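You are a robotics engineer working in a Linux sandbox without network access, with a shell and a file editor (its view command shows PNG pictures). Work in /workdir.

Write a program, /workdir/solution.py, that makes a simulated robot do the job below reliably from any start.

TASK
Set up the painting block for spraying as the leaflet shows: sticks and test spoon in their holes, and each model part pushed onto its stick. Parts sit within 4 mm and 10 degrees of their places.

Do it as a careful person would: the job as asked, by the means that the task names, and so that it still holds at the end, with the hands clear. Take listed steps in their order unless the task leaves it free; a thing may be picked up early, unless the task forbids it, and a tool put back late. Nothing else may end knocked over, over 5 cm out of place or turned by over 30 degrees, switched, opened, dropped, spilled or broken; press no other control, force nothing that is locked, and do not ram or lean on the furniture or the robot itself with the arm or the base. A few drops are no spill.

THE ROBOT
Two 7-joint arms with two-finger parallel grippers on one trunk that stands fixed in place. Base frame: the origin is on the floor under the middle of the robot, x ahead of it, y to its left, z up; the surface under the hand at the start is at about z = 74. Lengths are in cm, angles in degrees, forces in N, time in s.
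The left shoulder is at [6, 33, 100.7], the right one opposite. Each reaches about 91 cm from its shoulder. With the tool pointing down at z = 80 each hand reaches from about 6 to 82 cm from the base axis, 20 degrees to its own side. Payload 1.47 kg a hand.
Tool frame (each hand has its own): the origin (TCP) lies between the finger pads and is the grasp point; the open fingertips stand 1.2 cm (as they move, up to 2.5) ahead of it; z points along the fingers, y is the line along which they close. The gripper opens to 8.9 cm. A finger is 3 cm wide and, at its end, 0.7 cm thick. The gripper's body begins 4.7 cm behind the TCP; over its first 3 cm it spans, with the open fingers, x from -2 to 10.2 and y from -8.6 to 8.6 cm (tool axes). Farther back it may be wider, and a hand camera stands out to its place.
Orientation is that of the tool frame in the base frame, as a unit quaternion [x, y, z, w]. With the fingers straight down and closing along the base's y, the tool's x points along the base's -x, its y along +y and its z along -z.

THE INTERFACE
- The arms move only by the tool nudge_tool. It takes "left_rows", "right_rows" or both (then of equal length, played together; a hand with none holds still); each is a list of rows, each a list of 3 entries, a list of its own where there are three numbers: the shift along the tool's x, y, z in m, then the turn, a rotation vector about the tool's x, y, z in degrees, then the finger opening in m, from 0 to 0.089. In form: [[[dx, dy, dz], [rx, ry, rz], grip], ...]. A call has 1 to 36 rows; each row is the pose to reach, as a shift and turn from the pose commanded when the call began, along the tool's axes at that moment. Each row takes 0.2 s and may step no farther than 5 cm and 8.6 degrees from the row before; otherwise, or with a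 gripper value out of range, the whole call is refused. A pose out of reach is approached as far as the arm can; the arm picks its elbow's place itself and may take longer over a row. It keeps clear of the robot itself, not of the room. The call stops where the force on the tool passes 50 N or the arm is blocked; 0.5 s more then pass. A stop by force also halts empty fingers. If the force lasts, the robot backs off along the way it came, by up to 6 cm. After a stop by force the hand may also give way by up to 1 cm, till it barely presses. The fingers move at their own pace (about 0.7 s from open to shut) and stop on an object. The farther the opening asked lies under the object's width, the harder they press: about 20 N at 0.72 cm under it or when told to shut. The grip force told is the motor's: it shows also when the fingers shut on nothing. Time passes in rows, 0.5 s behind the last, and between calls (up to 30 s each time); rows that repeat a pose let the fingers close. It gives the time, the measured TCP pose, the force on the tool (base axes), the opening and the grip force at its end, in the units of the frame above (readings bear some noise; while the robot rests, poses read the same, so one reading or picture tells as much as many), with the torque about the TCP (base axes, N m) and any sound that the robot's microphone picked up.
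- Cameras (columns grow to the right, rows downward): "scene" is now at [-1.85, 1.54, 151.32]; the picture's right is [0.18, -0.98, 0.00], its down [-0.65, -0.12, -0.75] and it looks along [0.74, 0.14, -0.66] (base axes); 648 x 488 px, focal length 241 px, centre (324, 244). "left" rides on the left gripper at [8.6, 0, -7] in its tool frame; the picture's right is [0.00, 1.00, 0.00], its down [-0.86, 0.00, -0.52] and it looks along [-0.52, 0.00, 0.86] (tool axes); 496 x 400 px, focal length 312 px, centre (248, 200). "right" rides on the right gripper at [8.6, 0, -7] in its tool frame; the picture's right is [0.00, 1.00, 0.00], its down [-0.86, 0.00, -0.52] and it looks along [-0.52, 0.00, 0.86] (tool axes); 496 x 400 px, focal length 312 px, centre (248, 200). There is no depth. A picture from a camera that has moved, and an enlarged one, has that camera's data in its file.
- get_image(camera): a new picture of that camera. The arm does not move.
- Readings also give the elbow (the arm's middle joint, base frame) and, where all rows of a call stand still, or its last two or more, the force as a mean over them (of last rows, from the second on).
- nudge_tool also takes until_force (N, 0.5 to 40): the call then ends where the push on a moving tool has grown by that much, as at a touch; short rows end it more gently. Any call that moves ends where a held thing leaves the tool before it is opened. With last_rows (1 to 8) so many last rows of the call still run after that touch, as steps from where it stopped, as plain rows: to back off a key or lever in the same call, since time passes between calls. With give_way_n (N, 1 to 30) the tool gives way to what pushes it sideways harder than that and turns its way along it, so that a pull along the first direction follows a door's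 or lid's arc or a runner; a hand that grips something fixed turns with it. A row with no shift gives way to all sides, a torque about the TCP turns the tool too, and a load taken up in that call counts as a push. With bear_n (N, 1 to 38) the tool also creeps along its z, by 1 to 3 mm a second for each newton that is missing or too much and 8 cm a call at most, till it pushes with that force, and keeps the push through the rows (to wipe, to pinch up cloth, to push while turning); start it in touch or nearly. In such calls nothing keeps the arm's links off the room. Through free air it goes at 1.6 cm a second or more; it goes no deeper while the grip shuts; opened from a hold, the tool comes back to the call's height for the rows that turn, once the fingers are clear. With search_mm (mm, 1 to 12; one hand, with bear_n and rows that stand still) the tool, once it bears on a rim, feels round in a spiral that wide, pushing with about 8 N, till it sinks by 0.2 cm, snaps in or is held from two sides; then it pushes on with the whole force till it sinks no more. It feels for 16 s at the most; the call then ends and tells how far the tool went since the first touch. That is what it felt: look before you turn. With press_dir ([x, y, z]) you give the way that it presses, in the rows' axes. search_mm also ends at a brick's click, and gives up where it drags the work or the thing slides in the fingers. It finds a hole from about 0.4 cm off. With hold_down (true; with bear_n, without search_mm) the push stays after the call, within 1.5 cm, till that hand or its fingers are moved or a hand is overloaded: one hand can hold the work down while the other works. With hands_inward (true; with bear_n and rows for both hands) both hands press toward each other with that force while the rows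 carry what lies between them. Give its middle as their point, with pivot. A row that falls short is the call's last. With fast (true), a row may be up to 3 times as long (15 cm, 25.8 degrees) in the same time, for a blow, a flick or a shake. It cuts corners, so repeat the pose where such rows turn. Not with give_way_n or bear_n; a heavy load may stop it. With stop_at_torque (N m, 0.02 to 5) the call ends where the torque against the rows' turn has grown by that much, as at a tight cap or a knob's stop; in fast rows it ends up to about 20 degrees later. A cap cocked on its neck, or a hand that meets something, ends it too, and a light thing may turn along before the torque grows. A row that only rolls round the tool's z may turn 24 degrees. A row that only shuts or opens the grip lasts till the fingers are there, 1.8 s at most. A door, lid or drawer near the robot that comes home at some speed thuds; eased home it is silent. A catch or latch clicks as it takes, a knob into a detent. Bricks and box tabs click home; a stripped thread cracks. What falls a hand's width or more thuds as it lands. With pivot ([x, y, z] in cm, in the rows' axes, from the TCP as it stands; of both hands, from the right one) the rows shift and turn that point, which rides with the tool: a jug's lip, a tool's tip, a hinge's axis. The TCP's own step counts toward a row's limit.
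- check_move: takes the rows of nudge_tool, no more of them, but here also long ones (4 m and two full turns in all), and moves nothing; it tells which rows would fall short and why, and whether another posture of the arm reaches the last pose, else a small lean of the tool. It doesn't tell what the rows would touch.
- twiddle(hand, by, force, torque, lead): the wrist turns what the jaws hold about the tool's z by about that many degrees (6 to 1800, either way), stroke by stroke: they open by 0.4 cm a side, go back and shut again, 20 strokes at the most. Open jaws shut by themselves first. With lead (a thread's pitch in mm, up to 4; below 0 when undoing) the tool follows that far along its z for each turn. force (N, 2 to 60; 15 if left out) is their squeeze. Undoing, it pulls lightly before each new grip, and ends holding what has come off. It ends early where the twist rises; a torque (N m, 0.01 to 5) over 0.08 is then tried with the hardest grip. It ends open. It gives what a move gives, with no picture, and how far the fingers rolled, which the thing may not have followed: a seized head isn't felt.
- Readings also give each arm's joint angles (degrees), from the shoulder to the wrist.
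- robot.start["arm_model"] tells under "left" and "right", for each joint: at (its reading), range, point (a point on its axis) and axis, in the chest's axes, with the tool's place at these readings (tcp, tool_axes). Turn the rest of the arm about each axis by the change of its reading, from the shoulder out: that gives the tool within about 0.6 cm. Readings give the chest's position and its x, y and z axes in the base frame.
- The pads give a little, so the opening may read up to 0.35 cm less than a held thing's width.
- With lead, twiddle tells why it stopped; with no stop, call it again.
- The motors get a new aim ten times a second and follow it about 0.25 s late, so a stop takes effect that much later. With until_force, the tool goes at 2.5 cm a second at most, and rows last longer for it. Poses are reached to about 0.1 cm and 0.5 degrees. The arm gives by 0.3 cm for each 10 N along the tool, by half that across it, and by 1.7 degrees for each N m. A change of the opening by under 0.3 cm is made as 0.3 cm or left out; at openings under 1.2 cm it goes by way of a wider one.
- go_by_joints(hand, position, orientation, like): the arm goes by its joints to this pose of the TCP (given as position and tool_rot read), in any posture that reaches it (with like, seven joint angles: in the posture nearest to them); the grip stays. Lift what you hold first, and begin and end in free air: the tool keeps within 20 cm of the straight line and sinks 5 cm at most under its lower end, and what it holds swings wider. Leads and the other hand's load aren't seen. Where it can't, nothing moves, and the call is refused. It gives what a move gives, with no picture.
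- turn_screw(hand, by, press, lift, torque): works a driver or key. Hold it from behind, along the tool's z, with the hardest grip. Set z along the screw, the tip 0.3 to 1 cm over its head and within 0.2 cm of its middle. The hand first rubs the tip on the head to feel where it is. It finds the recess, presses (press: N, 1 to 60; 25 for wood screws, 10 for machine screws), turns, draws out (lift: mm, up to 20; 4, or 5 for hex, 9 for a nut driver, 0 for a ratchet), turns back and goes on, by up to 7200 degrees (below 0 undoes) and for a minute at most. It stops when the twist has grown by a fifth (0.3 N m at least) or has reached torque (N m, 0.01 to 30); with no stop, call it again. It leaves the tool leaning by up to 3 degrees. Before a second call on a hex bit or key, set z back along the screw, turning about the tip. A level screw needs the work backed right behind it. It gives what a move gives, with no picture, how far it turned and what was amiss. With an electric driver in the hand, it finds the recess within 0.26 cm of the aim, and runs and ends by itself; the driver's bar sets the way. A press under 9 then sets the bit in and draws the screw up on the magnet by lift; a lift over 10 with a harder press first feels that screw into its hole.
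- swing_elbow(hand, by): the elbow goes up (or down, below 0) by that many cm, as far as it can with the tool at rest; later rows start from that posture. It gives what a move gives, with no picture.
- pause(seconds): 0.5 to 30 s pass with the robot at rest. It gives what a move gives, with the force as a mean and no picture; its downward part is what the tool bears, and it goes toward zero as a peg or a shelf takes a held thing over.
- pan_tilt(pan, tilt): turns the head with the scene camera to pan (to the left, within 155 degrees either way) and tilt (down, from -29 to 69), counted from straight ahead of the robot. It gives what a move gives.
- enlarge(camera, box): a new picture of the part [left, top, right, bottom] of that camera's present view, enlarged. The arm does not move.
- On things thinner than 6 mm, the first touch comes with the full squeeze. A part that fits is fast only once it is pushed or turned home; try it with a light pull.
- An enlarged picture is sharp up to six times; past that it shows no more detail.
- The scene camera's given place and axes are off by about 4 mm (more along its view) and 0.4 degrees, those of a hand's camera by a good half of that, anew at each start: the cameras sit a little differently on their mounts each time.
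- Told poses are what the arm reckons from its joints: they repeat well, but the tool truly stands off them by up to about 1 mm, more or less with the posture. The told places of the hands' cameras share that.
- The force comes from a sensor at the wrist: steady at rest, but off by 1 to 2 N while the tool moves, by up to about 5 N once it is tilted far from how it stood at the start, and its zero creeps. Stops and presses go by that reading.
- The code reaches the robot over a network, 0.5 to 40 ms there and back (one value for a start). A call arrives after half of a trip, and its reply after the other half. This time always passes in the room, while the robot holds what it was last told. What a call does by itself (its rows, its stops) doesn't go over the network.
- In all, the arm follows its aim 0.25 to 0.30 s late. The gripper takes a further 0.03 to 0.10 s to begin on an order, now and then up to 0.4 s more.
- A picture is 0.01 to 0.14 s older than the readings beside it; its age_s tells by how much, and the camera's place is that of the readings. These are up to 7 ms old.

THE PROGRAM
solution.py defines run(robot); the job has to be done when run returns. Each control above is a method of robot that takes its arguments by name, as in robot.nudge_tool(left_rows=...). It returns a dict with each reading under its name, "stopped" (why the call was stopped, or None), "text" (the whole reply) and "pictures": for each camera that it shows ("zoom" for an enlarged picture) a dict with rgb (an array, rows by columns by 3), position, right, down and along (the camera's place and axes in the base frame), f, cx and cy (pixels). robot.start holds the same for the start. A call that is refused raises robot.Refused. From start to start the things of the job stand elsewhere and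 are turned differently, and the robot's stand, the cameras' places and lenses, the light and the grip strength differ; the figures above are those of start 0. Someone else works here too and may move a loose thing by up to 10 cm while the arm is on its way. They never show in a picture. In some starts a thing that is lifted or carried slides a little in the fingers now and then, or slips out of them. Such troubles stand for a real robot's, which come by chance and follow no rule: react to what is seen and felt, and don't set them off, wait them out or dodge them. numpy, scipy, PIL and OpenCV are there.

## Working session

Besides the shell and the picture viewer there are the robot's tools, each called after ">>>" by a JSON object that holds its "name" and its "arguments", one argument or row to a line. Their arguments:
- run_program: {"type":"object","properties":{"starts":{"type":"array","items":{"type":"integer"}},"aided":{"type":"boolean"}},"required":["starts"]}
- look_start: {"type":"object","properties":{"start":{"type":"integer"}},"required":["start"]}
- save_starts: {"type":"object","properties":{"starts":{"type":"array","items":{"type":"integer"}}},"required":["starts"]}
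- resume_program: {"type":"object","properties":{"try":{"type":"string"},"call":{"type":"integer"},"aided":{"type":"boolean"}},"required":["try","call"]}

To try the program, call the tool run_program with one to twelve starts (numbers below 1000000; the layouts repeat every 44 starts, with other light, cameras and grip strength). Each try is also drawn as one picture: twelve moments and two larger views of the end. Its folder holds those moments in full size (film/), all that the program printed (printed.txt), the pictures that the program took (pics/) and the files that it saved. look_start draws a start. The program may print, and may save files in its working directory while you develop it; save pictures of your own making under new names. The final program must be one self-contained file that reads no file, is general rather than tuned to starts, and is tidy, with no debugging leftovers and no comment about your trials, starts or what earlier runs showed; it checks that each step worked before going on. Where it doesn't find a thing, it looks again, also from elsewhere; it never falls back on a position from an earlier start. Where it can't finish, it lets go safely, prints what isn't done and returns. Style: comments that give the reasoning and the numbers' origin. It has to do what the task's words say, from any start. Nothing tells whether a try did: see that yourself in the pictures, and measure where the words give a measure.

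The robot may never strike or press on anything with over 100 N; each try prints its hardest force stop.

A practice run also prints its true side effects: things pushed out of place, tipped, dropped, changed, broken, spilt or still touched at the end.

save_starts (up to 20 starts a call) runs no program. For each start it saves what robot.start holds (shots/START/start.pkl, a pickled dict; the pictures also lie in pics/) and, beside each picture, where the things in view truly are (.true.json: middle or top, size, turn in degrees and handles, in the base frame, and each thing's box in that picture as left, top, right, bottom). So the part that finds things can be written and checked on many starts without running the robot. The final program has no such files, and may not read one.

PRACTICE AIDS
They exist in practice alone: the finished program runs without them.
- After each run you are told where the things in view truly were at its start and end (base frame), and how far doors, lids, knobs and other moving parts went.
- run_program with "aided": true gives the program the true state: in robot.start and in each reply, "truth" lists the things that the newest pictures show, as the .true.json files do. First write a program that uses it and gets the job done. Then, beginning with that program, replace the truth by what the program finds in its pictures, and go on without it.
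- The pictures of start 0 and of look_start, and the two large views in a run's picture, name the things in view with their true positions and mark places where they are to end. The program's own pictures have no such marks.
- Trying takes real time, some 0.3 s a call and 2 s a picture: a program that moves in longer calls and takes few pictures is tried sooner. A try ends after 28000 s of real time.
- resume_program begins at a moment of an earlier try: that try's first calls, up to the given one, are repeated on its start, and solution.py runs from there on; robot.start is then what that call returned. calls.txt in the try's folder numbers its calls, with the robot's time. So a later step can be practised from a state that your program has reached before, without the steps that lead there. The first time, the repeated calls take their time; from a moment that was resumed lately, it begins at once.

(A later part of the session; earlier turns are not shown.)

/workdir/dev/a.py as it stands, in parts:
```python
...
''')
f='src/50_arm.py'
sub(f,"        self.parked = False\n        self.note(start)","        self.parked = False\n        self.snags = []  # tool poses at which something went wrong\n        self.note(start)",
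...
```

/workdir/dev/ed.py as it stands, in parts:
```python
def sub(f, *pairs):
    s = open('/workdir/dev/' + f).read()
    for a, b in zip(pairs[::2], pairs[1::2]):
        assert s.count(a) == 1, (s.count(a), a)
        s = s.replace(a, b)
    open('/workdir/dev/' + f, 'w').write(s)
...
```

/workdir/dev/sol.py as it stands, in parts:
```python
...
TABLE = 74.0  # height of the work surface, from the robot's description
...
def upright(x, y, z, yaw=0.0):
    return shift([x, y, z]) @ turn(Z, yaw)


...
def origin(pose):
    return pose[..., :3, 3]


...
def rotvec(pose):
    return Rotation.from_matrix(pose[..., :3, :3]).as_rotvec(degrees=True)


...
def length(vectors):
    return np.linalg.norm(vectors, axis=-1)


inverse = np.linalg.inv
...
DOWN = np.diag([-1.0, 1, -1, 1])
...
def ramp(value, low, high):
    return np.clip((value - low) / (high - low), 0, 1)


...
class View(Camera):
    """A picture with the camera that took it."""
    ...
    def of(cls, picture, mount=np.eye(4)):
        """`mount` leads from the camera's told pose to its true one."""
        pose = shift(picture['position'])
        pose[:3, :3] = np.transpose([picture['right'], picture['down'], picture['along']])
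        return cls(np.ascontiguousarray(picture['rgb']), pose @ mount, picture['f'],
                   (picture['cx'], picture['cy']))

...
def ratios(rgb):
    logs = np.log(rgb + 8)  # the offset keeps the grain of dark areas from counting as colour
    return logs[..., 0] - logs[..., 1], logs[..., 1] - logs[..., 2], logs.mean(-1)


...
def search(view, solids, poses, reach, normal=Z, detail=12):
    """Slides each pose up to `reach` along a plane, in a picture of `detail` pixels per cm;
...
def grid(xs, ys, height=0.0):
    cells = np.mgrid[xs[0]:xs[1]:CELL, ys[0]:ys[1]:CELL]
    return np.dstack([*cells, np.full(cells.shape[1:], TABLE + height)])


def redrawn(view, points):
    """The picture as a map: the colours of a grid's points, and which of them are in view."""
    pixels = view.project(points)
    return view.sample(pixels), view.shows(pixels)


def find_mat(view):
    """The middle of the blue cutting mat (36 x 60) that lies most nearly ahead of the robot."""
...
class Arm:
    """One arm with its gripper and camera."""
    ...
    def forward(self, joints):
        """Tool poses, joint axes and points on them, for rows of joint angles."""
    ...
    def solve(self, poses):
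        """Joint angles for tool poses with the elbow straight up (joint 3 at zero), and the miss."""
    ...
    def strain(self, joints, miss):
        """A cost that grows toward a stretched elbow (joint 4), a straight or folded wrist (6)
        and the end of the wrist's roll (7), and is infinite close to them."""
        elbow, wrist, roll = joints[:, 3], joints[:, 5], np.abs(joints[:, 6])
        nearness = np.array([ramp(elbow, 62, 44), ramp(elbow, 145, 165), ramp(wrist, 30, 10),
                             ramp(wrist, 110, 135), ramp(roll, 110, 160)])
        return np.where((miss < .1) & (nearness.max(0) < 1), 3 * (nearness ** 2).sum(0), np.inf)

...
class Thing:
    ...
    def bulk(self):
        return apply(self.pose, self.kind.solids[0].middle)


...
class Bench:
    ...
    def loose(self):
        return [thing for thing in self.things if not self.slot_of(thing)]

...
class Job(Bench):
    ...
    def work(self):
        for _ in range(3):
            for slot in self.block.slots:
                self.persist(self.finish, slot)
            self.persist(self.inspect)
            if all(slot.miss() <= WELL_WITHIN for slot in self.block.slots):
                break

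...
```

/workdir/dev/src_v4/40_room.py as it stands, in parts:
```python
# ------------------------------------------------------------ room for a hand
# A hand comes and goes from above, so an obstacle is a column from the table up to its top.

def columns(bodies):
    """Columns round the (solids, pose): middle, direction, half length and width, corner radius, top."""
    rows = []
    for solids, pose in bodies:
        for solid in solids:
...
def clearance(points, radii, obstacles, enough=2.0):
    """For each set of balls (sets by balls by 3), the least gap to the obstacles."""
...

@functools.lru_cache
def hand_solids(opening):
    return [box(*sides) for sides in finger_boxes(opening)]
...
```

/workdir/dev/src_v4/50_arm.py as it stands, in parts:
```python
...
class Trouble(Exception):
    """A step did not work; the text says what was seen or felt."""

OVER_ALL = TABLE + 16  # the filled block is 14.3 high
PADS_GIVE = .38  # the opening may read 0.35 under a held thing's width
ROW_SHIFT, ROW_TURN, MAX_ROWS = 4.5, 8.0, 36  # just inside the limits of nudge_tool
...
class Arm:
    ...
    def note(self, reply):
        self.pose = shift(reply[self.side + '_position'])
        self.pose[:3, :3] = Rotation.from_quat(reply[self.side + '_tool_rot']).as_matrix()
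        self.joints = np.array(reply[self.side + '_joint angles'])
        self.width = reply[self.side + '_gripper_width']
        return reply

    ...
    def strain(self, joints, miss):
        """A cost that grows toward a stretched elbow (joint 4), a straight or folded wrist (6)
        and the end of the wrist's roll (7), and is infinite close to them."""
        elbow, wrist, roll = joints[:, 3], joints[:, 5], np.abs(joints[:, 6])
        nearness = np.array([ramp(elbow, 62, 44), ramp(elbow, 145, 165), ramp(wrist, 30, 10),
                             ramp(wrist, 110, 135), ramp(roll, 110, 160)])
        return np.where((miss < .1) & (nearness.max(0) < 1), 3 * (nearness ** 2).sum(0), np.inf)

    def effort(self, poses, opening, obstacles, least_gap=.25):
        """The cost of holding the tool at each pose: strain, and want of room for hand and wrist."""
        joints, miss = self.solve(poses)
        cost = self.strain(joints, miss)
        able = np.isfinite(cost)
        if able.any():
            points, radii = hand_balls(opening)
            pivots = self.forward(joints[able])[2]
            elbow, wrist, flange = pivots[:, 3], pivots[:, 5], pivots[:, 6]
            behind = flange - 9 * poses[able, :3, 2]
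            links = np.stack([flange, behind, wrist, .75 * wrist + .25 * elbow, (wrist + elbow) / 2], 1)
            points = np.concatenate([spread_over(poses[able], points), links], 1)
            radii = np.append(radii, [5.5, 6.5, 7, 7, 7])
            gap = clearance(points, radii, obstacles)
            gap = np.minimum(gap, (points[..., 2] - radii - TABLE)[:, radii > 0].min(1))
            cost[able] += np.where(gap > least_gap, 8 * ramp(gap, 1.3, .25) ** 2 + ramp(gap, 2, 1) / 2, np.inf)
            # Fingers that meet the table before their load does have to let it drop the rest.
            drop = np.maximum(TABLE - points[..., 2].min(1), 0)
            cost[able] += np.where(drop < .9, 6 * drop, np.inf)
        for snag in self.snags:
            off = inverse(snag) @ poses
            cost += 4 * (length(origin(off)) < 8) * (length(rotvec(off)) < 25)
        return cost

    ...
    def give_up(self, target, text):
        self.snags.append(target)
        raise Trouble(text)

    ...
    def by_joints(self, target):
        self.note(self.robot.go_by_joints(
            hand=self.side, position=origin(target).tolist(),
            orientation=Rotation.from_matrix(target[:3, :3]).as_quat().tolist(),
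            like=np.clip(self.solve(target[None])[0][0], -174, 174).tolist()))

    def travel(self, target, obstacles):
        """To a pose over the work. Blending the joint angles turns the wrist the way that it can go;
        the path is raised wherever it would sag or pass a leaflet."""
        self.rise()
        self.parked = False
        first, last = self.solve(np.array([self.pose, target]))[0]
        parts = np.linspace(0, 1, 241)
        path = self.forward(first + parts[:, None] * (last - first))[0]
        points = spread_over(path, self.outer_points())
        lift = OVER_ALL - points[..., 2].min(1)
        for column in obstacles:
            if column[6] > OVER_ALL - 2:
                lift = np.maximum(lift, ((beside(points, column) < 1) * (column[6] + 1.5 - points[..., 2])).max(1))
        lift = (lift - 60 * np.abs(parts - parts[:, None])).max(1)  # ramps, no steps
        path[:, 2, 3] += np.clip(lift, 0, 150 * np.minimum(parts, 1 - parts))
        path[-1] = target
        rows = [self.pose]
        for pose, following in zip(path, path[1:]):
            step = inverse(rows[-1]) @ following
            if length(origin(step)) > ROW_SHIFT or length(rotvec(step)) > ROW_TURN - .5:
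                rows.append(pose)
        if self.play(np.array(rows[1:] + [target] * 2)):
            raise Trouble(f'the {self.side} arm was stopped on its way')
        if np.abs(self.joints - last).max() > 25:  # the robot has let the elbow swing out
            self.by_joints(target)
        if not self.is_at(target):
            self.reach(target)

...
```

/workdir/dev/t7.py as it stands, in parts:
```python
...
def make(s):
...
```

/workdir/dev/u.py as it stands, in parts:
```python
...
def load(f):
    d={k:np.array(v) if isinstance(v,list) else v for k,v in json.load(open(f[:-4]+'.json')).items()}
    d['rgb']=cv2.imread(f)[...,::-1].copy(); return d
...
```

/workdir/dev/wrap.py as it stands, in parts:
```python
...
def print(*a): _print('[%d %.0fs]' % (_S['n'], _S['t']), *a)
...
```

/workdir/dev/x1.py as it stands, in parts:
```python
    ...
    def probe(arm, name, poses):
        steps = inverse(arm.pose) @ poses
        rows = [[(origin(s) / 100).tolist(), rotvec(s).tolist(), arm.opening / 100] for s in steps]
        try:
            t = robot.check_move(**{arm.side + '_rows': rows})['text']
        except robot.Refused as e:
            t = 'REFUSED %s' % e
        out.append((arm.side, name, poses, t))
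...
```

```bash
cd /workdir/dev; cat > t45.py <<'E'
from sol import *
import pickle,re
np.set_printoptions(precision=1, suppress=True, linewidth=160)
out=pickle.load(open('../runs/035_start39/probe.pkl','rb'))
class R: pass
r=R(); r.start=pickle.load(open('../shots/0/start.pkl','rb'))
arms={s:Arm(r,s) for s in ('right','left')}
data=[]
for side,name,poses,t in out:
    m=re.search(r'row ([\d, ]+)\(',t)
    bad=np.zeros(len(poses),bool)
    if m: bad[[int(x)-1 for x in m.group(1).split(',')]]=True
    st=arms[side].strain(*arms[side].solve(poses))
    data.append((side,name,poses,bad,st))
    if __name__=='__main__' and name[2]==0 or (name[2]==40 and name[3]==94):
        print(side[0],'%4d %3d %2d %3d'%name,''.join('.x-X'[int(b)+2*int(not np.isfinite(s))] for b,s in zip(bad,st)),(re.search(r'\(row \d+: ([^;]*)',t) or [0,''])[1][4:])
E
python3 t45.py
```

```text
r -135  33  0  78 XXXXXXXXXX---........x...xxxxxx arm is stretched
r -135  33  0  94 XXXXXXXXXXXXXXXX-----....xxxxxx arm is stretched
r -135  33  0 106 XXXXXXXXXXXXXXXXXXXXXXXXXXXXXXX arm is stretched
r -135  33 40  94 ....................xxxxxxxxxxx arm would meet the other arm
r -135 -33  0  78 ...........---------XXXXXXXXXXX t 4 at its end (1 is at the shoulder)
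r -135 -33  0  94 .....................--------XX arm would meet the robot's body
r -135 -33  0 106 ............................... 
r -135 -33 40  94 .....................--------XX arm would meet the robot's body
r  -90  33  0  78 XXXXXXXXXX---........x...xxxxxx arm is stretched
r  -90  33  0  94 XXXXXXXXXXXXXXXX-----...xxxxxxx arm is stretched
r  -90  33  0 106 XXXXXXXXXXXXXXXXXXXXXXXXXXXXXXX arm is stretched
r  -90  33 40  94 .....................xxxxxxxxxx arm would meet the other arm
r  -90 -33  0  78 ...........----------X--XXXXXXX arm would meet the robot's body
r  -90 -33  0  94 .....................-----XXXXX arm would meet the robot's body
r  -90 -33  0 106 ............................... 
r  -90 -33 40  94 .....................--------XX arm would meet the robot's body
r  -45  33  0  78 XXXXXXXXXX---..........x.xxxxxx arm is stretched
r  -45  33  0  94 XXXXXXXXXXXXXXXX-----..xxxxxxxx arm is stretched
r  -45  33  0 106 XXXXXXXXXXXXXXXXXXXXXXXXXXXXXXX arm is stretched
r  -45  33 40  94 ................xxxxxxxxxxxxxxx arm would meet the other arm
r  -45 -33  0  78 ...........----------X--XXXXXXX arm would meet the robot's body
r  -45 -33  0  94 .....................------XXXX arm would meet the robot's body
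r  -45 -33  0 106 ............................... 
r  -45 -33 40  94 .....................------XXXX arm would meet the robot's body
r    0  33  0  78 XXXXXXXXXX---........xxxxxxxxxx arm is stretched
r    0  33  0  94 XXXXXXXXXXXXXXXX-----xxxxxxxxxx arm is stretched
r    0  33  0 106 XXXXXXXXXXXXXXXXXXXXXXXXXXXXXXX arm is stretched
r    0  33 40  94 .....................xxxxxxxxxx arm would meet the other arm
r    0 -33  0  78 ----------------------XXXXXXXXX arm would meet the robot's body
r    0 -33  0  94 -----------------------XXXXXXXX arm would meet the robot's body
r    0 -33  0 106 ------------------------------- 
r    0 -33 40  94 .....................-------XXX arm would meet the robot's body
r   90  33  0  78 XXXXXXXXXX---...-----X-XXXXXXXX arm is stretched
r   90  33  0  94 XXXXXXXXXXXXXXXX--------XXXXXXX arm is stretched
r   90  33  0 106 XXXXXXXXXXXXXXXXXXXXXXXXXXXXXXX arm is stretched
r   90  33 40  94 ................------XXXXXXXXX arm would meet the other arm
r   90 -33  0  78 ...........----------X--XXXXXXX arm would meet the robot's body
r   90 -33  0  94 .....................-----XXXXX arm would meet the robot's body
r   90 -33  0 106 ............................... 
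r   90 -33 40  94 .....................--------XX arm would meet the robot's body
r  135  33  0  78 XXXXXXXXXX---........x...xxxxxx arm is stretched
r  135  33  0  94 XXXXXXXXXXXXXXXXX----..xxxxxxxx arm is stretched
r  135  33  0 106 XXXXXXXXXXXXXXXXXXXXXXXXXXXXXXX arm is stretched
r  135  33 40  94 .....................xxxxxxxxxx arm would meet the other arm
r  135 -33  0  78 ...........----------X--XXXXXXX arm would meet the robot's body
r  135 -33  0  94 .....................--------XX arm would meet the robot's body
r  135 -33  0 106 ............................... 
r  135 -33 40  94 .....................-----XXXXX arm would meet the robot's body
l -135  33  0  78 ...........------------XXXXXXXX t 4 at its end (1 is at the shoulder)
l -135  33  0  94 .....................--------XX arm would meet the robot's body
l -135  33  0 106 ............................... 
l -135  33 40  94 .....................------XXXX arm would meet the robot's body
l -135 -33  0  78 XXXXXXXXXX---............x..xxx arm is stretched
l -135 -33  0  94 XXXXXXXXXXXXXXXX-----......xxxx arm is stretched
l -135 -33  0 106 XXXXXXXXXXXXXXXXXXXXXXXXXXXXXXX arm is stretched
l -135 -33 40  94 ......................xxxxxxxxx arm would meet the other arm
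l  -90  33  0  78 ...........------------XXXXXXXX t 4 at its end (1 is at the shoulder)
l  -90  33  0  94 .....................------XXXX arm would meet the robot's body
l  -90  33  0 106 ............................... 
l  -90  33 40  94 .....................--------XX arm would meet the robot's body
l  -90 -33  0  78 XXXXXXXXXX---...--------XXXXXXX arm is stretched
l  -90 -33  0  94 XXXXXXXXXXXXXXXX----------XXXXX arm is stretched
l  -90 -33  0 106 XXXXXXXXXXXXXXXXXXXXXXXXXXXXXXX arm is stretched
l  -90 -33 40  94 ................------XXXXXXXXX arm would meet the other arm
l    0  33  0  78 -----------------------XXXXXXXX t 4 at its end (1 is at the shoulder)
l    0  33  0  94 -----------------------XXXXXXXX arm would meet the robot's body
l    0  33  0 106 ------------------------------- 
l    0  33 40  94 .....................-------XXX arm would meet the robot's body
l    0 -33  0  78 XXXXXXXXXX---..........xxxxxxxx arm is stretched
l    0 -33  0  94 XXXXXXXXXXXXXXXX-----.xxxxxxxxx arm is stretched
l    0 -33  0 106 XXXXXXXXXXXXXXXXXXXXXXXXXXXXXXX arm is stretched
l    0 -33 40  94 ...................xxxxxxxxxxxx arm would meet the other arm
l   45  33  0  78 ...........-------------XXXXXXX t 2, 4 at its end (1 is at the shoulder)
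l   45  33  0  94 .....................-------XXX arm would meet the robot's body
l   45  33  0 106 ............................... 
l   45  33 40  94 .....................------XXXX arm would meet the robot's body
l   45 -33  0  78 XXXXXXXXXX---...........x...xxx arm is stretched
l   45 -33  0  94 XXXXXXXXXXXXXXXX-----......xxxx arm is stretched
l   45 -33  0 106 XXXXXXXXXXXXXXXXXXXXXXXXXXXXXXX arm is stretched
l   45 -33 40  94 ..................xxxxxxxxxxxxx arm would meet the other arm
l   90  33  0  78 ...........------------XXXXXXXX t 4 at its end (1 is at the shoulder)
l   90  33  0  94 .....................------XXXX arm would meet the robot's body
l   90  33  0 106 ............................... 
l   90  33 40  94 .....................--------XX arm would meet the robot's body
l   90 -33  0  78 XXXXXXXXXX---...........x..xxxx arm is stretched
l   90 -33  0  94 XXXXXXXXXXXXXXXX-----.....xxxxx arm is stretched
l   90 -33  0 106 XXXXXXXXXXXXXXXXXXXXXXXXXXXXXXX arm is stretched
l   90 -33 40  94 ......................xxxxxxxxx arm would meet the other arm
l  135  33  0  78 ...........------------XXXXXXXX t 4 at its end (1 is at the shoulder)
l  135  33  0  94 .....................--------XX arm would meet the robot's body
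l  135  33  0 106 ............................... 
l  135  33 40  94 .....................-------XXX arm would meet the robot's body
l  135 -33  0  78 XXXXXXXXXX---...........x...xxx arm is stretched
l  135 -33  0  94 XXXXXXXXXXXXXXXX-----......xxxx arm is stretched
l  135 -33  0 106 XXXXXXXXXXXXXXXXXXXXXXXXXXXXXXX arm is stretched
l  135 -33 40  94 ......................xxxxxxxxx arm would meet the other arm
```

```bash
cd /workdir/dev; cat > t46.py <<'E'
from sol import *
import pickle,re
np.set_printoptions(precision=2, suppress=True, linewidth=160)
class R: pass
r=R(); r.start=pickle.load(open('../shots/0/start.pkl','rb'))
print(r.start['arm_model']['left']['range'])
a=Arm(r,'left')
for z in (76.5,83,94):
  for rad in (36,33,30,27,24,21,19):
    p=(upright(6+rad,33,z,180)@DOWN)[None]
    j,m=a.solve(p); print(z,rad,j[0],m,a.strain(j,m), a.forward(j)[2][0,5])
E
python3 t46.py; cat t7.py; python3 - <<'E'
import pickle
L=pickle.load(open('/workdir/dev/layouts.pkl','rb'))
print([tuple(l['mat'][:2]) for l in L])
print(min(p[0,3]-l['mat'][0] for l in L for k,p in l['parts']),max(p[0,3]-l['mat'][0] for l in L for k,p in l['parts']),min(p[1,3]-l['mat'][1] for l in L for k,p in l['parts']),max(p[1,3]-l['mat'][1] for l in L for k,p in l['parts']))
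E
grep -n "def find_mat" -A28 src/30_find.py
```

```text
[[-175.0, 175.0], [-116.0, 118.0], [-175.0, 175.0], [-3.0, 181.0], [-175.0, 175.0], [-95.0, 178.0], [-175.0, 175.0]]
76.5 36 [  0.05   4.7    0.   151.76  -0.01  23.55   0.02] [0.] [0.65] [ 34.4   32.99 101.18]
76.5 33 [  0.05   0.19   0.   157.7   -0.01  22.12   0.02] [0.] [1.68] [ 31.4   32.99 101.18]
76.5 30 [  0.05  -4.66   0.   163.55  -0.01  21.11   0.02] [0.] [3.17] [ 28.4   32.99 101.18]
76.5 27 [  0.05 -10.05   0.   169.34  -0.01  20.71   0.03] [0.] [inf] [ 25.4   32.99 101.18]
76.5 24 [  0.05 -16.33   0.   175.11  -0.01  21.22   0.03] [0.] [inf] [ 22.4   32.99 101.18]
76.5 21 [  0.05 -24.21   0.   180.95  -0.01  23.26   0.03] [0.] [inf] [ 19.4   32.99 101.18]
76.5 19 [  0.05 -31.07   0.   184.94  -0.01  26.14   0.03] [0.] [inf] [ 17.4   32.99 101.18]
83 36 [  0.05  -6.94   0.   150.07  -0.01  36.87   0.02] [0.] [0.19] [ 34.4   32.99 107.68]
83 33 [  0.05 -12.69   0.   155.86  -0.01  36.84   0.02] [0.] [0.88] [ 31.4   32.99 107.68]
83 30 [  0.05 -19.03   0.   161.5   -0.01  37.53   0.02] [0.] [2.04] [ 28.4   32.99 107.68]
83 27 [  0.05 -26.24   0.   167.01  -0.01  39.23   0.02] [0.] [inf] [ 25.4   32.99 107.68]
83 24 [  0.05 -34.72   0.   172.39  -0.01  42.33   0.03] [0.] [inf] [ 22.4   32.99 107.68]
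83 21 [  0.05 -45.17   0.   177.64  -0.01  47.53   0.03] [0.] [inf] [ 19.4   32.99 107.68]
83 19 [  0.05 -53.75   0.   181.05  -0.01  52.71   0.03] [0.] [inf] [ 17.4   32.99 107.68]
94 36 [  0.05 -19.42   0.   141.13  -0.01  58.3    0.02] [0.] [0.] [ 34.4   32.99 118.68]
94 33 [  0.05 -25.81   0.   146.29  -0.01  59.52   0.02] [0.] [0.01] [ 31.4   32.99 118.68]
94 30 [  0.05 -32.63   0.   151.14  -0.01  61.5    0.02] [0.] [0.28] [ 28.4   32.99 118.68]
94 27 [  0.05 -39.99   0.   155.66  -0.01  64.33   0.02] [0.] [0.85] [ 25.4   32.99 118.68]
94 24 [  0.05 -47.99   0.   159.82  -0.01  68.18   0.03] [0.] [1.65] [ 22.4   32.99 118.68]
94 21 [  0.06 -56.71   0.   163.54  -0.01  73.17   0.03] [0.] [2.58] [ 19.4   32.99 118.68]
94 19 [  0.06 -62.92   0.   165.74  -0.01  77.19   0.03] [0.] [inf] [ 17.4   32.99 118.68]
from tu import *
import json
class R: Refused=KeyError
def truth(s):
    out={}
    for f in glob.glob(f'../shots/{s}/pics/*.true.json'):
        j=json.load(open(f))
        for t in (j if isinstance(j,list) else j.get('things',[])): out[(t['name'],tuple(t['centre']))]=t
    o=[]
    for t in out.values():
        if all(length(np.array(t['centre'])-u['centre'])>1 for u in o): o.append(t)
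    return o
class Dry(Job):
    def prepare(s): pass
    def survey(s): pass
    def seek(s): pass
    def inspect(s,*a): raise StopIteration
    def take_turn(s,arm):
        for a in s.arms: a.parked=a is not arm
    def drag(s,p): s.carry(p)
    def carry(s,p):
        if not p.hold:
            w=origin(p.place)-origin(p.pick); s.out.append('DRAG%s:%.0f%s%.0f'%(np.round(w[:2],1),p.cost,p.arm.side[0],np.degrees(np.arcsin(-p.pick[2,0])))); p.thing.pose=shift(w)@p.thing.pose; return
        k=p.thing.kind; s.take_turn(p.arm); pose=p.place@inverse(p.pick)@p.thing.pose; s.take_out(p.thing); slot=s.slot_at(k,pose)
        s.out.append('%s%s%s:%.0f%s%.0f%s'%('' if slot in s.block.slots else 'RELAY-',k.name[:2],str(slot)[-1] if slot else '@%.0f'%lean_of(pose),p.cost,p.arm.side[0],np.degrees(np.arcsin(-p.pick[2,0])),'h%d'%[h is p.hold for h in k.holds].index(True) if p.hold is not k.holds[0] else ''))
        if slot and pose[2,3]-slot.ideal()[2,3]>.2: s.out[-1]+='^%.1f'%(pose[2,3]-slot.ideal()[2,3])
        if lean_of(pose)<30: pose=upright(*origin(pose)[:2],slot.ideal()[2,3] if slot else TABLE,yaw_of(pose))
        p.thing.pose=pose
        if not stands(pose) and not k.keyed and not k.on_end(pose): p.thing.pose=pose @ turn(Z, np.degrees(np.arctan2(-pose[2, 1], -pose[2, 0])))
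        if slot: slot.thing=p.thing
def make(s):
    r=R(); r.start=pickle.load(open(f'../shots/{s}/start.pkl','rb')); j=Dry(r); j.out=[]
    tr=truth(s); full=View.of(r.start['pictures']['scene']); j.mat=find_mat(full)
    tb=[x for x in tr if x['name']=='painting block']; st=[x for x in tr if 'stick' in x['name']]
    if j.mat is None or not tb: return None
    j.leaflet=find_leaflet(full,j.mat); j.block.move(upright(*tb[0]['centre'][:2],TABLE,tb[0]['yaw']))
    j.stand.move(upright(*np.mean([x['centre'][:2] for x in st],0),TABLE,st[0]['yaw']))
    j.things+=[Thing(KN[t['name']],upright(*t['centre'][:2],TABLE,t['yaw'])) for t in tr if t['name'] in KN and 'stick' not in t['name']]
    return j
if __name__=='__main__':
  for s in map(int,sys.argv[1:]):
    j=make(s); t0=time.time()
    try: j and j.work()
    except StopIteration: pass
    if j: print(s,*j.out,'t%.0f'%(time.time()-t0),flush=True)
[(np.float64(59.5), np.float64(21.000000000000004)), (np.float64(61.10000000000001), np.float64(15.600000000000005)), (np.float64(54.7), np.float64(21.2)), (np.float64(59.7), np.float64(13.8)), (np.float64(59.900000000000006), np.float64(-25.599999999999998)), (np.float64(70.5), np.float64(20.400000000000002)), (np.float64(65.5), np.float64(6.199999999999999)), (np.float64(49.1), np.float64(21.2)), (np.float64(59.900000000000006), np.float64(7.0000000000000036)), (np.float64(60.5), np.float64(2.599999999999998)), (np.float64(64.5), np.float64(0.40000000000000213)), (np.float64(68.9), np.float64(16.8)), (np.float64(60.5), np.float64(11.8)), (np.float64(59.900000000000006), np.float64(11.400000000000002)), (np.float64(54.900000000000006), np.float64(21.400000000000002)), (np.float64(64.3), np.float64(-15.599999999999998)), (np.float64(65.708), np.float64(10.8)), (np.float64(54.3),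 np.float64(21.000000000000004)), (np.float64(60.10000000000001), np.float64(5.199999999999999)), (np.float64(59.900000000000006), np.float64(10.568000000000012))]
-19.0 24.799999999999997 -32.5 38.9
20:def find_mat(view):
21-    """The middle of the blue cutting mat (36 x 60) that lies most nearly ahead of the robot."""
22-    points = grid((15, 110), (-60, 80))
23-    rgb, shown = redrawn(view, points)
24-    rg, gb, _ = ratios(cv2.GaussianBlur(rgb, (0, 0), 1.5))
25-    blue = (shown & (rg + gb < -.12) & (gb < -.05)).astype(np.uint8)
26-    blue = cv2.morphologyEx(blue, cv2.MORPH_OPEN, np.ones((7, 7)))
27-    count, labels, stats, _ = cv2.connectedComponentsWithStats(blue)
28-    mats = []
29-    for label in range(1, count):
30-        if stats[label, cv2.CC_STAT_AREA] * CELL ** 2 > 700:
31-            own = points[labels == label]
32-            # The near and the right edge are the ones that nothing tall hides.
33-            near, right = np.percentile(own[:, :2], 1, axis=0)
34-            mats.append(np.array([near + 17.7, right + 29.2, TABLE]))
35-    return min(mats, key=lambda middle: abs(middle[1]), default=None)
36-
37-
38-def find_pattern(view, mat, spots, height):
39-    """The pose on the mat at which a pattern of coloured spots, all at one height, fits best."""
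40-    points = grid(mat[0] + np.array([-34, 38]), mat[1] + np.array([-44, 44]), height)
41-    rgb, shown = redrawn(view, points)
42-    maps = {}
43-    for tone in {tone for _, tone in spots}:
44-        suits = (TONES[tone](*ratios(rgb)) * shown).astype(np.float32)
45-        # A spot is more of its colour than its surroundings.
46-        maps[tone] = np.sqrt(np.maximum(cv2.GaussianBlur(suits, (0, 0), 2.5) - cv2.blur(suits, (21, 21)), 0))
47-    best = (-1, None)
48-    for yaw in range(0, 360, 3):
```

>>> {"name": "save_starts", "arguments": {
  "starts": [24,25,26,27,28,29,30,31,32,33,34,35,36,37,38,39,40,41,42,83]
}}

```text
shots/24: start.pkl, pics/000_scene.true.json, pics/000_right.true.json, pics/000_left.true.json
shots/25: start.pkl, pics/000_scene.true.json, pics/000_right.true.json, pics/000_left.true.json
shots/26: start.pkl, pics/000_scene.true.json, pics/000_right.true.json, pics/000_left.true.json
shots/27: start.pkl, pics/000_scene.true.json, pics/000_right.true.json, pics/000_left.true.json
shots/28: start.pkl, pics/000_scene.true.json, pics/000_right.true.json, pics/000_left.true.json
shots/29: start.pkl, pics/000_scene.true.json, pics/000_right.true.json, pics/000_left.true.json
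shots/30: start.pkl, pics/000_scene.true.json, pics/000_right.true.json, pics/000_left.true.json
shots/31: start.pkl, pics/000_scene.true.json, pics/000_right.true.json, pics/000_left.true.json
shots/32: start.pkl, pics/000_scene.true.json, pics/000_right.true.json, pics/000_left.true.json
shots/33: start.pkl, pics/000_scene.true.json, pics/000_right.true.json, pics/000_left.true.json
shots/34: start.pkl, pics/000_scene.true.json, pics/000_right.true.json, pics/000_left.true.json
shots/35: start.pkl, pics/000_scene.true.json, pics/000_right.true.json, pics/000_left.true.json
shots/36: start.pkl, pics/000_scene.true.json, pics/000_right.true.json, pics/000_left.true.json
shots/37: start.pkl, pics/000_scene.true.json, pics/000_right.true.json, pics/000_left.true.json
shots/38: start.pkl, pics/000_scene.true.json, pics/000_right.true.json, pics/000_left.true.json
shots/39: start.pkl, pics/000_scene.true.json, pics/000_right.true.json, pics/000_left.true.json
shots/40: start.pkl, pics/000_scene.true.json, pics/000_right.true.json, pics/000_left.true.json
shots/41: start.pkl, pics/000_scene.true.json, pics/000_right.true.json, pics/000_left.true.json
shots/42: start.pkl, pics/000_scene.true.json, pics/000_right.true.json, pics/000_left.true.json
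shots/83: start.pkl, pics/000_scene.true.json, pics/000_right.true.json, pics/000_left.true.json
```

```bash
cd /workdir/dev; python3 - <<'E'
from ed import *
sub('src/40_room.py', '''@functools.lru_cache
def hand_solids''', '''def shoulder_gaps(points, shoulder):
    """How far points keep from a shoulder, also on their way down past it from over the work.
    The robot lets nothing of the other arm come within 14 cm of its axis."""
    off = points - shoulder
    off[..., 2] = np.minimum(off[..., 2] + OVER_ALL - TABLE, 0)
    return length(off) - 14


@functools.lru_cache
def hand_solids''')
sub('src/40_room.py', '''a column from the table up to its top.

''', '''a column from the table up to its top.

OVER_ALL = TABLE + 16  # the filled block is 14.3 high


''')
sub('src/50_arm.py', '''OVER_ALL = TABLE + 16  # the filled block is 14.3 high
''', '')
sub('src/50_arm.py', '''        """A cost that grows toward a stretched elbow (joint 4), a straight or folded wrist (6)
        and the end of the wrist's roll (7), and is infinite close to them."""''',
'''        """A cost that grows toward a stretched or folded elbow (joint 4), a straight or folded
        wrist (6) and the end of the wrist's roll (7), and is infinite close to them."""''')
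sub('src/50_arm.py', 'ramp(elbow, 145, 165)', 'ramp(elbow, 145, 174)')
sub('src/50_arm.py', '''            gap = clearance(points, radii, obstacles)
            gap = np.minimum(gap, (points[..., 2] - radii - TABLE)[:, radii > 0].min(1))
''', '''            bulk, margins = points[:, radii > 0], radii[radii > 0]
            own, other = (shoulder_gaps(bulk, self.pivots[0] * [1, side, 1]) - margins for side in (1, -1))
            gaps = np.hstack([bulk[..., 2] - margins - TABLE, other, own[:, :-3]])  # the forearm may fold close
            gap = np.minimum(clearance(points, radii, obstacles), gaps.min(1))
''')
sub('src/50_arm.py', '''        for snag in self.snags:
            off = inverse(snag) @ poses
            cost += 4 * (length(origin(off)) < 8) * (length(rotvec(off)) < 25)
''', '''        for snag in self.snags:  # at any height, since the hand comes from above
            near = length((origin(poses) - origin(snag))[:, :2]) < 10
            cost += 4 * near * (length(rotvec(inverse(snag) @ poses)) < 25)
''')
sub('src/50_arm.py', '''        self.note(self.robot.go_by_joints(
            hand=self.side, position=origin(target).tolist(),
            orientation=Rotation.from_matrix(target[:3, :3]).as_quat().tolist(),
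            like=np.clip(self.solve(target[None])[0][0], -174, 174).tolist()))
''', '''        try:
            self.note(self.robot.go_by_joints(
                hand=self.side, position=origin(target).tolist(),
                orientation=Rotation.from_matrix(target[:3, :3]).as_quat().tolist(),
                like=np.clip(self.solve(target[None])[0][0], -174, 174).tolist()))
        except self.robot.Refused:
            self.give_up(target, f'the robot finds no way for its {self.side} arm')
''')
sub('src/50_arm.py', '''            raise Trouble(f'the {self.side} arm was stopped on its way')''', '''            self.give_up(target, f'the {self.side} arm was stopped on its way')''')
E
./build.sh; python3 lint.py
cat > t47.py <<'E'
from t34 import *
for s in map(int,sys.argv[1:]):
    j=make(s)
    if not j: print(s,'none'); continue
    print(s,j.mat,[(t.kind.name[:2],*np.round(origin(t.pose)[:2]).astype(int).tolist()) for t in j.loose()])
E
python3 t47.py 24 25 26 27 28 29 30 31 32 33 34 35 36 37 38 39 40 41 42 83; export OMP_NUM_THREADS=1; (python3 t7.py 39 & python3 t7.py 36; wait)
```

```text
lines 2108 long []
undefined set()
[]
24 [60.5 15.6 74. ] [('wh', 62, -7), ('sp', 51, -17), ('wh', 47, 6), ('sp', 77, -12), ('dr', 60, 3), ('co', 84, -10), ('dr', 70, 3)]
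25 [60.3  1.8 74. ] [('wh', 47, -4), ('sp', 54, -10), ('wh', 51, 6), ('sp', 54, -29), ('dr', 60, -19), ('co', 47, -19), ('dr', 45, -30)]
26 [60.3  6.6 74. ] [('wh', 44, -7), ('sp', 55, 4), ('wh', 50, -8), ('sp', 56, -8), ('dr', 48, -20), ('co', 53, 10), ('dr', 64, -22)]
27 [50.3 21.6 74. ] [('wh', 40, 18), ('sp', 63, 18), ('wh', 36, 0), ('sp', 76, 1), ('dr', 41, 9), ('co', 56, -4), ('dr', 50, -8)]
28 [59.7 21.8 74. ] [('wh', 58, 21), ('sp', 72, -9), ('wh', 50, 22), ('sp', 58, 4), ('dr', 57, 14), ('co', 48, 2), ('dr', 88, -9)]
29 [60.5 10.6 74. ] [('wh', 54, -21), ('sp', 65, 18), ('wh', 61, -4), ('sp', 57, -15), ('dr', 49, -9), ('co', 45, 10), ('dr', 68, 4)]
30 [55.3 20.6 74. ] [('wh', 42, -6), ('sp', 50, 23), ('wh', 52, -5), ('sp', 48, 18), ('dr', 43, 7), ('co', 46, 29), ('dr', 74, -3)]
31 [49.7 21.8 74. ] [('wh', 42, -3), ('sp', 46, 13), ('wh', 42, 32), ('sp', 37, 26), ('dr', 54, -1), ('co', 46, 20), ('dr', 36, 12)]
32 [59.3  6.6 74. ] [('wh', 75, -16), ('sp', 44, -22), ('wh', 45, 9), ('sp', 46, -12), ('dr', 51, 8), ('co', 62, -15), ('dr', 49, -2)]
33 [59.5 10.6 74. ] [('wh', 51, -7), ('sp', 74, 0), ('wh', 49, 5), ('sp', 58, -11), ('dr', 69, -15), ('co', 45, 15), ('dr', 76, -11), ('co', 54, -21)]
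34 [64.3  5.6 74. ] [('wh', 56, -11), ('sp', 48, -16), ('wh', 58, -18), ('sp', 51, -26), ('dr', 67, -11), ('co', 64, -18), ('dr', 75, -20)]
35 [64.9 16.  74. ] [('wh', 52, 12), ('sp', 66, -11), ('wh', 55, -15), ('sp', 49, -6), ('dr', 87, -13), ('co', 53, 5), ('dr', 75, -11)]
36 [50.3 21.6 74. ] [('wh', 54, 2), ('sp', 40, 16), ('wh', 59, -4), ('sp', 64, 26), ('dr', 46, 2), ('co', 36, 21), ('dr', 48, -8)]
37 [59.3  6.6 74. ] [('wh', 74, 0), ('sp', 71, -23), ('wh', 49, -25), ('sp', 44, -6), ('dr', 60, -18), ('co', 74, -13), ('dr', 59, -26)]
38 [59.7  6.2 74. ] [('wh', 47, 5), ('sp', 65, -9), ('wh', 50, -19), ('sp', 67, -16), ('dr', 49, 17), ('co', 58, -18), ('dr', 84, -25)]
39 [36.7 20.6 74. ] [('wh', 25, 28), ('sp', 29, 13), ('wh', 49, 0), ('sp', 26, -7), ('dr', 44, -8), ('co', 55, 22), ('dr', 31, 20)]
40 [65.5  6.  74. ] [('wh', 65, -23), ('sp', 71, -16), ('wh', 50, 4), ('sp', 64, -17), ('dr', 57, -1), ('co', 54, -21), ('dr', 77, 4)]
41 [59.7 16.6 74. ] [('wh', 45, 23), ('sp', 45, -12), ('wh', 44, 8), ('sp', 84, -5), ('dr', 51, 2), ('co', 53, 20), ('dr', 67, -6)]
42 [49.1 20.6 74. ] [('wh', 43, 30), ('sp', 63, 6), ('wh', 42, 37), ('sp', 45, 25), ('dr', 66, 31), ('co', 42, 19), ('dr', 53, 0)]
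83 [39.7 20.8 74. ] [('wh', 25, 28), ('sp', 29, 13), ('wh', 49, 0), ('sp', 26, -7), ('dr', 44, -8), ('co', 55, 22), ('dr', 31, 20)]
36 ta1:0l-0 ta2:0l-0 ta3:0l-0 ta4:0l-0 dr1:2l16 co1:0l10 dr2:5r-0 te1:1l-0 sh1:2l-5 sh2:1l-10h1 sh3:2l-5 sh4:1l-10 wh1:0l-5 sp1:1l-5 wh2:1l-0 sp2:2l5 t68
39 ta1:0l-0 ta2:0l-0 ta3:0l-0 ta4:0l-0 dr1:0l5 co1:0l-0 dr2:2r10 te1:1l-0 sh1:3l-5 sh2:2r-26 sh3:3l-5 sh4:1l-10 wh1:1l-0 sp1:1l-5 wh2:2r16 sp2:1r-10 t111
```

```bash
cd /workdir/dev; cat tu.py | head -40; sed -n 1,20p src/30_find.py; sed -n 48,120p src/30_find.py; ls ../runs/033_start39/pics | grep scene.png | head -4
```

```text
from sol import *
from u import load, sheet
import pickle,time,sys,glob
def draw(view,items,im=None,k=1,col=(0,255,0)):
    if im is None: im=cv2.resize(view.raw,None,fx=k,fy=k,interpolation=cv2.INTER_CUBIC)
    for solids,pose in items:
        for p in outline(view,solids,pose).pixels: im[int(p[1]*k),int(p[0]*k)]=col
    return im
KN={'primed drop tank':TANK,'round cowling':COWLING,'model wheel':WHEEL,'model spinner':SPINNER,'tall painting stick':TALL,'short painting stick':SHORT}


# ------------------------------------------------------------ finding things

ON_TABLE = (1, 1, .03, 0, 0, 10)  # spread for a thing that stands flat: it can only slide and turn
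CELL = .2  # cell size of the maps of the table


def grid(xs, ys, height=0.0):
    cells = np.mgrid[xs[0]:xs[1]:CELL, ys[0]:ys[1]:CELL]
    return np.dstack([*cells, np.full(cells.shape[1:], TABLE + height)])


def redrawn(view, points):
    """The picture as a map: the colours of a grid's points, and which of them are in view."""
    pixels = view.project(points)
    return view.sample(pixels), view.shows(pixels)


def find_mat(view):
    for yaw in range(0, 360, 3):
        total = 0
        for at, tone in spots:
            cells = np.round(apply(turn(Z, yaw), [*at, 0])[:2] / CELL).astype(int)
            total = total + np.roll(maps[tone], -cells, (0, 1))
        if total.max() > best[0]:
            best = (total.max(), upright(*points.reshape(-1, 3)[total.argmax(), :2], TABLE, yaw))
    return best[1]


def find_block(view, mat):
    pose = fit([view], BLOCK, find_pattern(view, mat, RINGS[:8], BLOCK_TOP), ON_TABLE, reach=.5)
    return score(view, BLOCK, pose), pose


def find_stand(view, mat):
    collars = [(at, kind.solids[0].tone) for kind, at in STAND_HOLES[:8]]
    height = STAND_TOP - STAND_HOLE_DEPTH + TALL.solids[0].middle[2]
    pose = fit([view], STAND[:2], find_pattern(view, mat, collars, height), ON_TABLE, reach=.5)
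    return score(view, STAND[:2], pose), pose


def find_leaflet(view, mat):
    """The leaflet stands along the far edge of the mat."""
    view = view.shrunk(3 / view.scale(mat))
    _, pose = search(view, LEAFLET, [shift(mat + 19 * X) @ turn(Z, a) for a in range(-8, 9)], 6)
    return fit([view], LEAFLET, pose, ON_TABLE, reach=1)


def odd_spots(view, surface, earlier=None):
    """The points of a grid over which something unknown, about as big as a part, differs from its
    surroundings and from an earlier picture."""
    rgb, shown = redrawn(view, surface + Z)
    odd = np.float32(shown & ~covered(view.eye, (surface + Z).reshape(-1, 3), view.hiding).reshape(shown.shape))
    grounds = [np.float32(cv2.medianBlur(rgb.astype(np.uint8), 45))]
    if earlier:
        grounds.append(redrawn(earlier, surface + Z)[0])
    for ground in grounds:
        odd *= ramp(contrast(rgb - ground, ground), .1, .3)
    points, odd = surface[::2, ::2].reshape(-1, 3), cv2.GaussianBlur(odd, (0, 0), 4)[::2, ::2].ravel()
    spots = []
    while odd.max() > .25 and len(spots) < 120:
        spots.append(points[odd.argmax()])
        odd[length(points - spots[-1]) < 2.4] = 0
    return spots


def headings(kind, stance):
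    """A stance turned every way, in steps that move the thing's ends by about 1 cm."""
    return turn(Z, np.arange(0, 360, 360 if kind.on_end(stance) else 15 if kind.size < 8 else 8)) @ stance


def find_loose(view, spots, kind, stances):
    """(score, pose) of whatever looks like a kind in one of the stances near one of the spots."""
    found = []
    for spot, stance in itertools.product(spots, stances):
        rough, pose = search(view, kind.solids, shift(spot) @ headings(kind, stance), 2, detail=8)
        if rough > .4:
            value, pose = refind(view, kind.solids, pose, 1, 0 if kind.on_end(pose) else 9)
            # Seen from afar, the spoon's bowl passes for a spinner that stands behind it.
            if not covered(view.eye, apply(pose, [kind.solids[0].middle]), view.hiding):
                found.append((value, pose))
    return found


def find_fallen(views, kind, point):
    """The pose of a thing that has its bulk near a point, from pictures taken from several sides:
    the first tells on which ray it lies, the others where on that ray and in which stance."""
    solids, bulk = kind.solids, kind.solids[0].middle
    small = [view.shrunk(10 / view.scale(point)) for view in views]
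    for reach in (4, 1):
        ray = (point - views[0].eye) / length(point - views[0].eye)
        along = shift(np.arange(-1.5 * reach, 1.5 * reach, .3)[:, None] * ray)
000_scene.png
005_scene.png
040_scene.png
065_scene.png
```

```bash
cd /workdir/dev; cat u.py; cat > t48.py <<'E'
from tu import *
vs=[View.of(pickle.load(open(f'../shots/{s}/start.pkl','rb'))['pictures']['scene']) for s in (39,83)]
vs+=[load('../runs/033_start39/pics/005_scene.png'),load('../runs/033_start39/pics/040_scene.png'),load('../runs/033_start42/pics/005_scene.png')]
ims=[];ms=[]
for view in vs:
    points = grid((5, 110), (-60, 80))
    rgb, shown = redrawn(view, points)
    rg, gb, lv = ratios(cv2.GaussianBlur(rgb, (0, 0), 1.5))
    blue = (shown & (rg + gb < -.12) & (gb < -.05)).astype(np.uint8)
    blue = cv2.morphologyEx(blue, cv2.MORPH_OPEN, np.ones((7, 7)))
    i=lambda x,y:(int((x-5)/.2),int((y+60)/.2))
    print(find_mat(view), 'plate',[round(float(a[i(14,0)]),2) for a in (rg,gb,lv)],'mat',[round(float(a[i(37,3)]),2) for a in (rg,gb,lv)])
    ims.append(cv2.resize(np.uint8(rgb)[::-1,::-1],None,fx=.55,fy=.55)); ms.append(cv2.resize(np.uint8(rgb*(.3+.7*blue[...,None]))[::-1,::-1],None,fx=.55,fy=.55))
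from PIL import Image
Image.fromarray(np.vstack([np.hstack(ims),np.hstack(ms)])).save('m.png')
E
python3 t48.py
```

```text
import json, glob, numpy as np, cv2, sys
np.set_printoptions(precision=2, suppress=True, linewidth=200)
def load(f):
    d={k:np.array(v) if isinstance(v,list) else v for k,v in json.load(open(f[:-4]+'.json')).items()}
    d['rgb']=cv2.imread(f)[...,::-1].copy(); return d
def proj(pic, P):
    d = np.asarray(P, float) - pic['position']
    z = d @ pic['along']
    return np.stack([pic['cx'] + pic['f'] * (d @ pic['right']) / z, pic['cy'] + pic['f'] * (d @ pic['down']) / z], -1)
def plane(pic,o,a,b,ar,br,res,grid=1):
    """a right, b up"""
    o,a,b=map(np.array,(o,a,b))
    A,Bv=np.meshgrid(np.arange(ar[0],ar[1],1/res),np.arange(br[1],br[0],-1/res))
    uv=proj(pic,o+A[...,None]*a+Bv[...,None]*b).astype(np.float32)
    im=cv2.remap(pic['rgb'],uv[...,0]-.5,uv[...,1]-.5,cv2.INTER_CUBIC)
    if grid:
        g=im.copy()
        for x in np.arange(np.ceil(ar[0]/grid)*grid,ar[1],grid):
            u=int(round((x-ar[0])*res)); cv2.line(g,(u,0),(u,9999),(0,255,0),1)
        for y in np.arange(np.ceil(br[0]/grid)*grid,br[1],grid):
            v=int(round((br[1]-y)*res)); cv2.line(g,(0,v),(9999,v),(0,255,0),1)
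        im=cv2.addWeighted(im,.75,g,.25,0)
        for x in np.arange(np.ceil(ar[0]/grid)*grid,ar[1],grid): cv2.putText(im,'%g'%x,(int((x-ar[0])*res)-4,10),0,.35,(255,255,0),1)
        for y in np.arange(np.ceil(br[0]/grid)*grid,br[1],grid): cv2.putText(im,'%g'%y,(0,int((br[1]-y)*res)+4),0,.35,(255,255,0),1)
    return im
def sheet(ims,cols,out='/tmp/m.png'):
    h=max(i.shape[0] for i in ims);w=max(i.shape[1] for i in ims)
    rows=(len(ims)+cols-1)//cols; M=np.zeros((h*rows,w*cols,3),np.uint8)
    for k,i in enumerate(ims): M[k//cols*h:k//cols*h+i.shape[0],k%cols*w:k%cols*w+i.shape[1]]=i
    cv2.imwrite(out,M[...,::-1])
[36.7 20.6 74. ] plate [-0.1, -0.09, 4.56] mat [-0.2, -0.2, 4.74]
[39.7 20.8 74. ] plate [-0.05, -0.01, 4.3] mat [-0.16, -0.17, 4.45]Traceback (most recent call last):
  File "/workdir/dev/t48.py", line 7, in <module>
    rgb, shown = redrawn(view, points)
                 ~~~~~~~^^^^^^^^^^^^^^
  File "/workdir/dev/sol.py", line 584, in redrawn
    pixels = view.project(points)
             ^^^^^^^^^^^^
AttributeError: 'dict' object has no attribute 'project'
```

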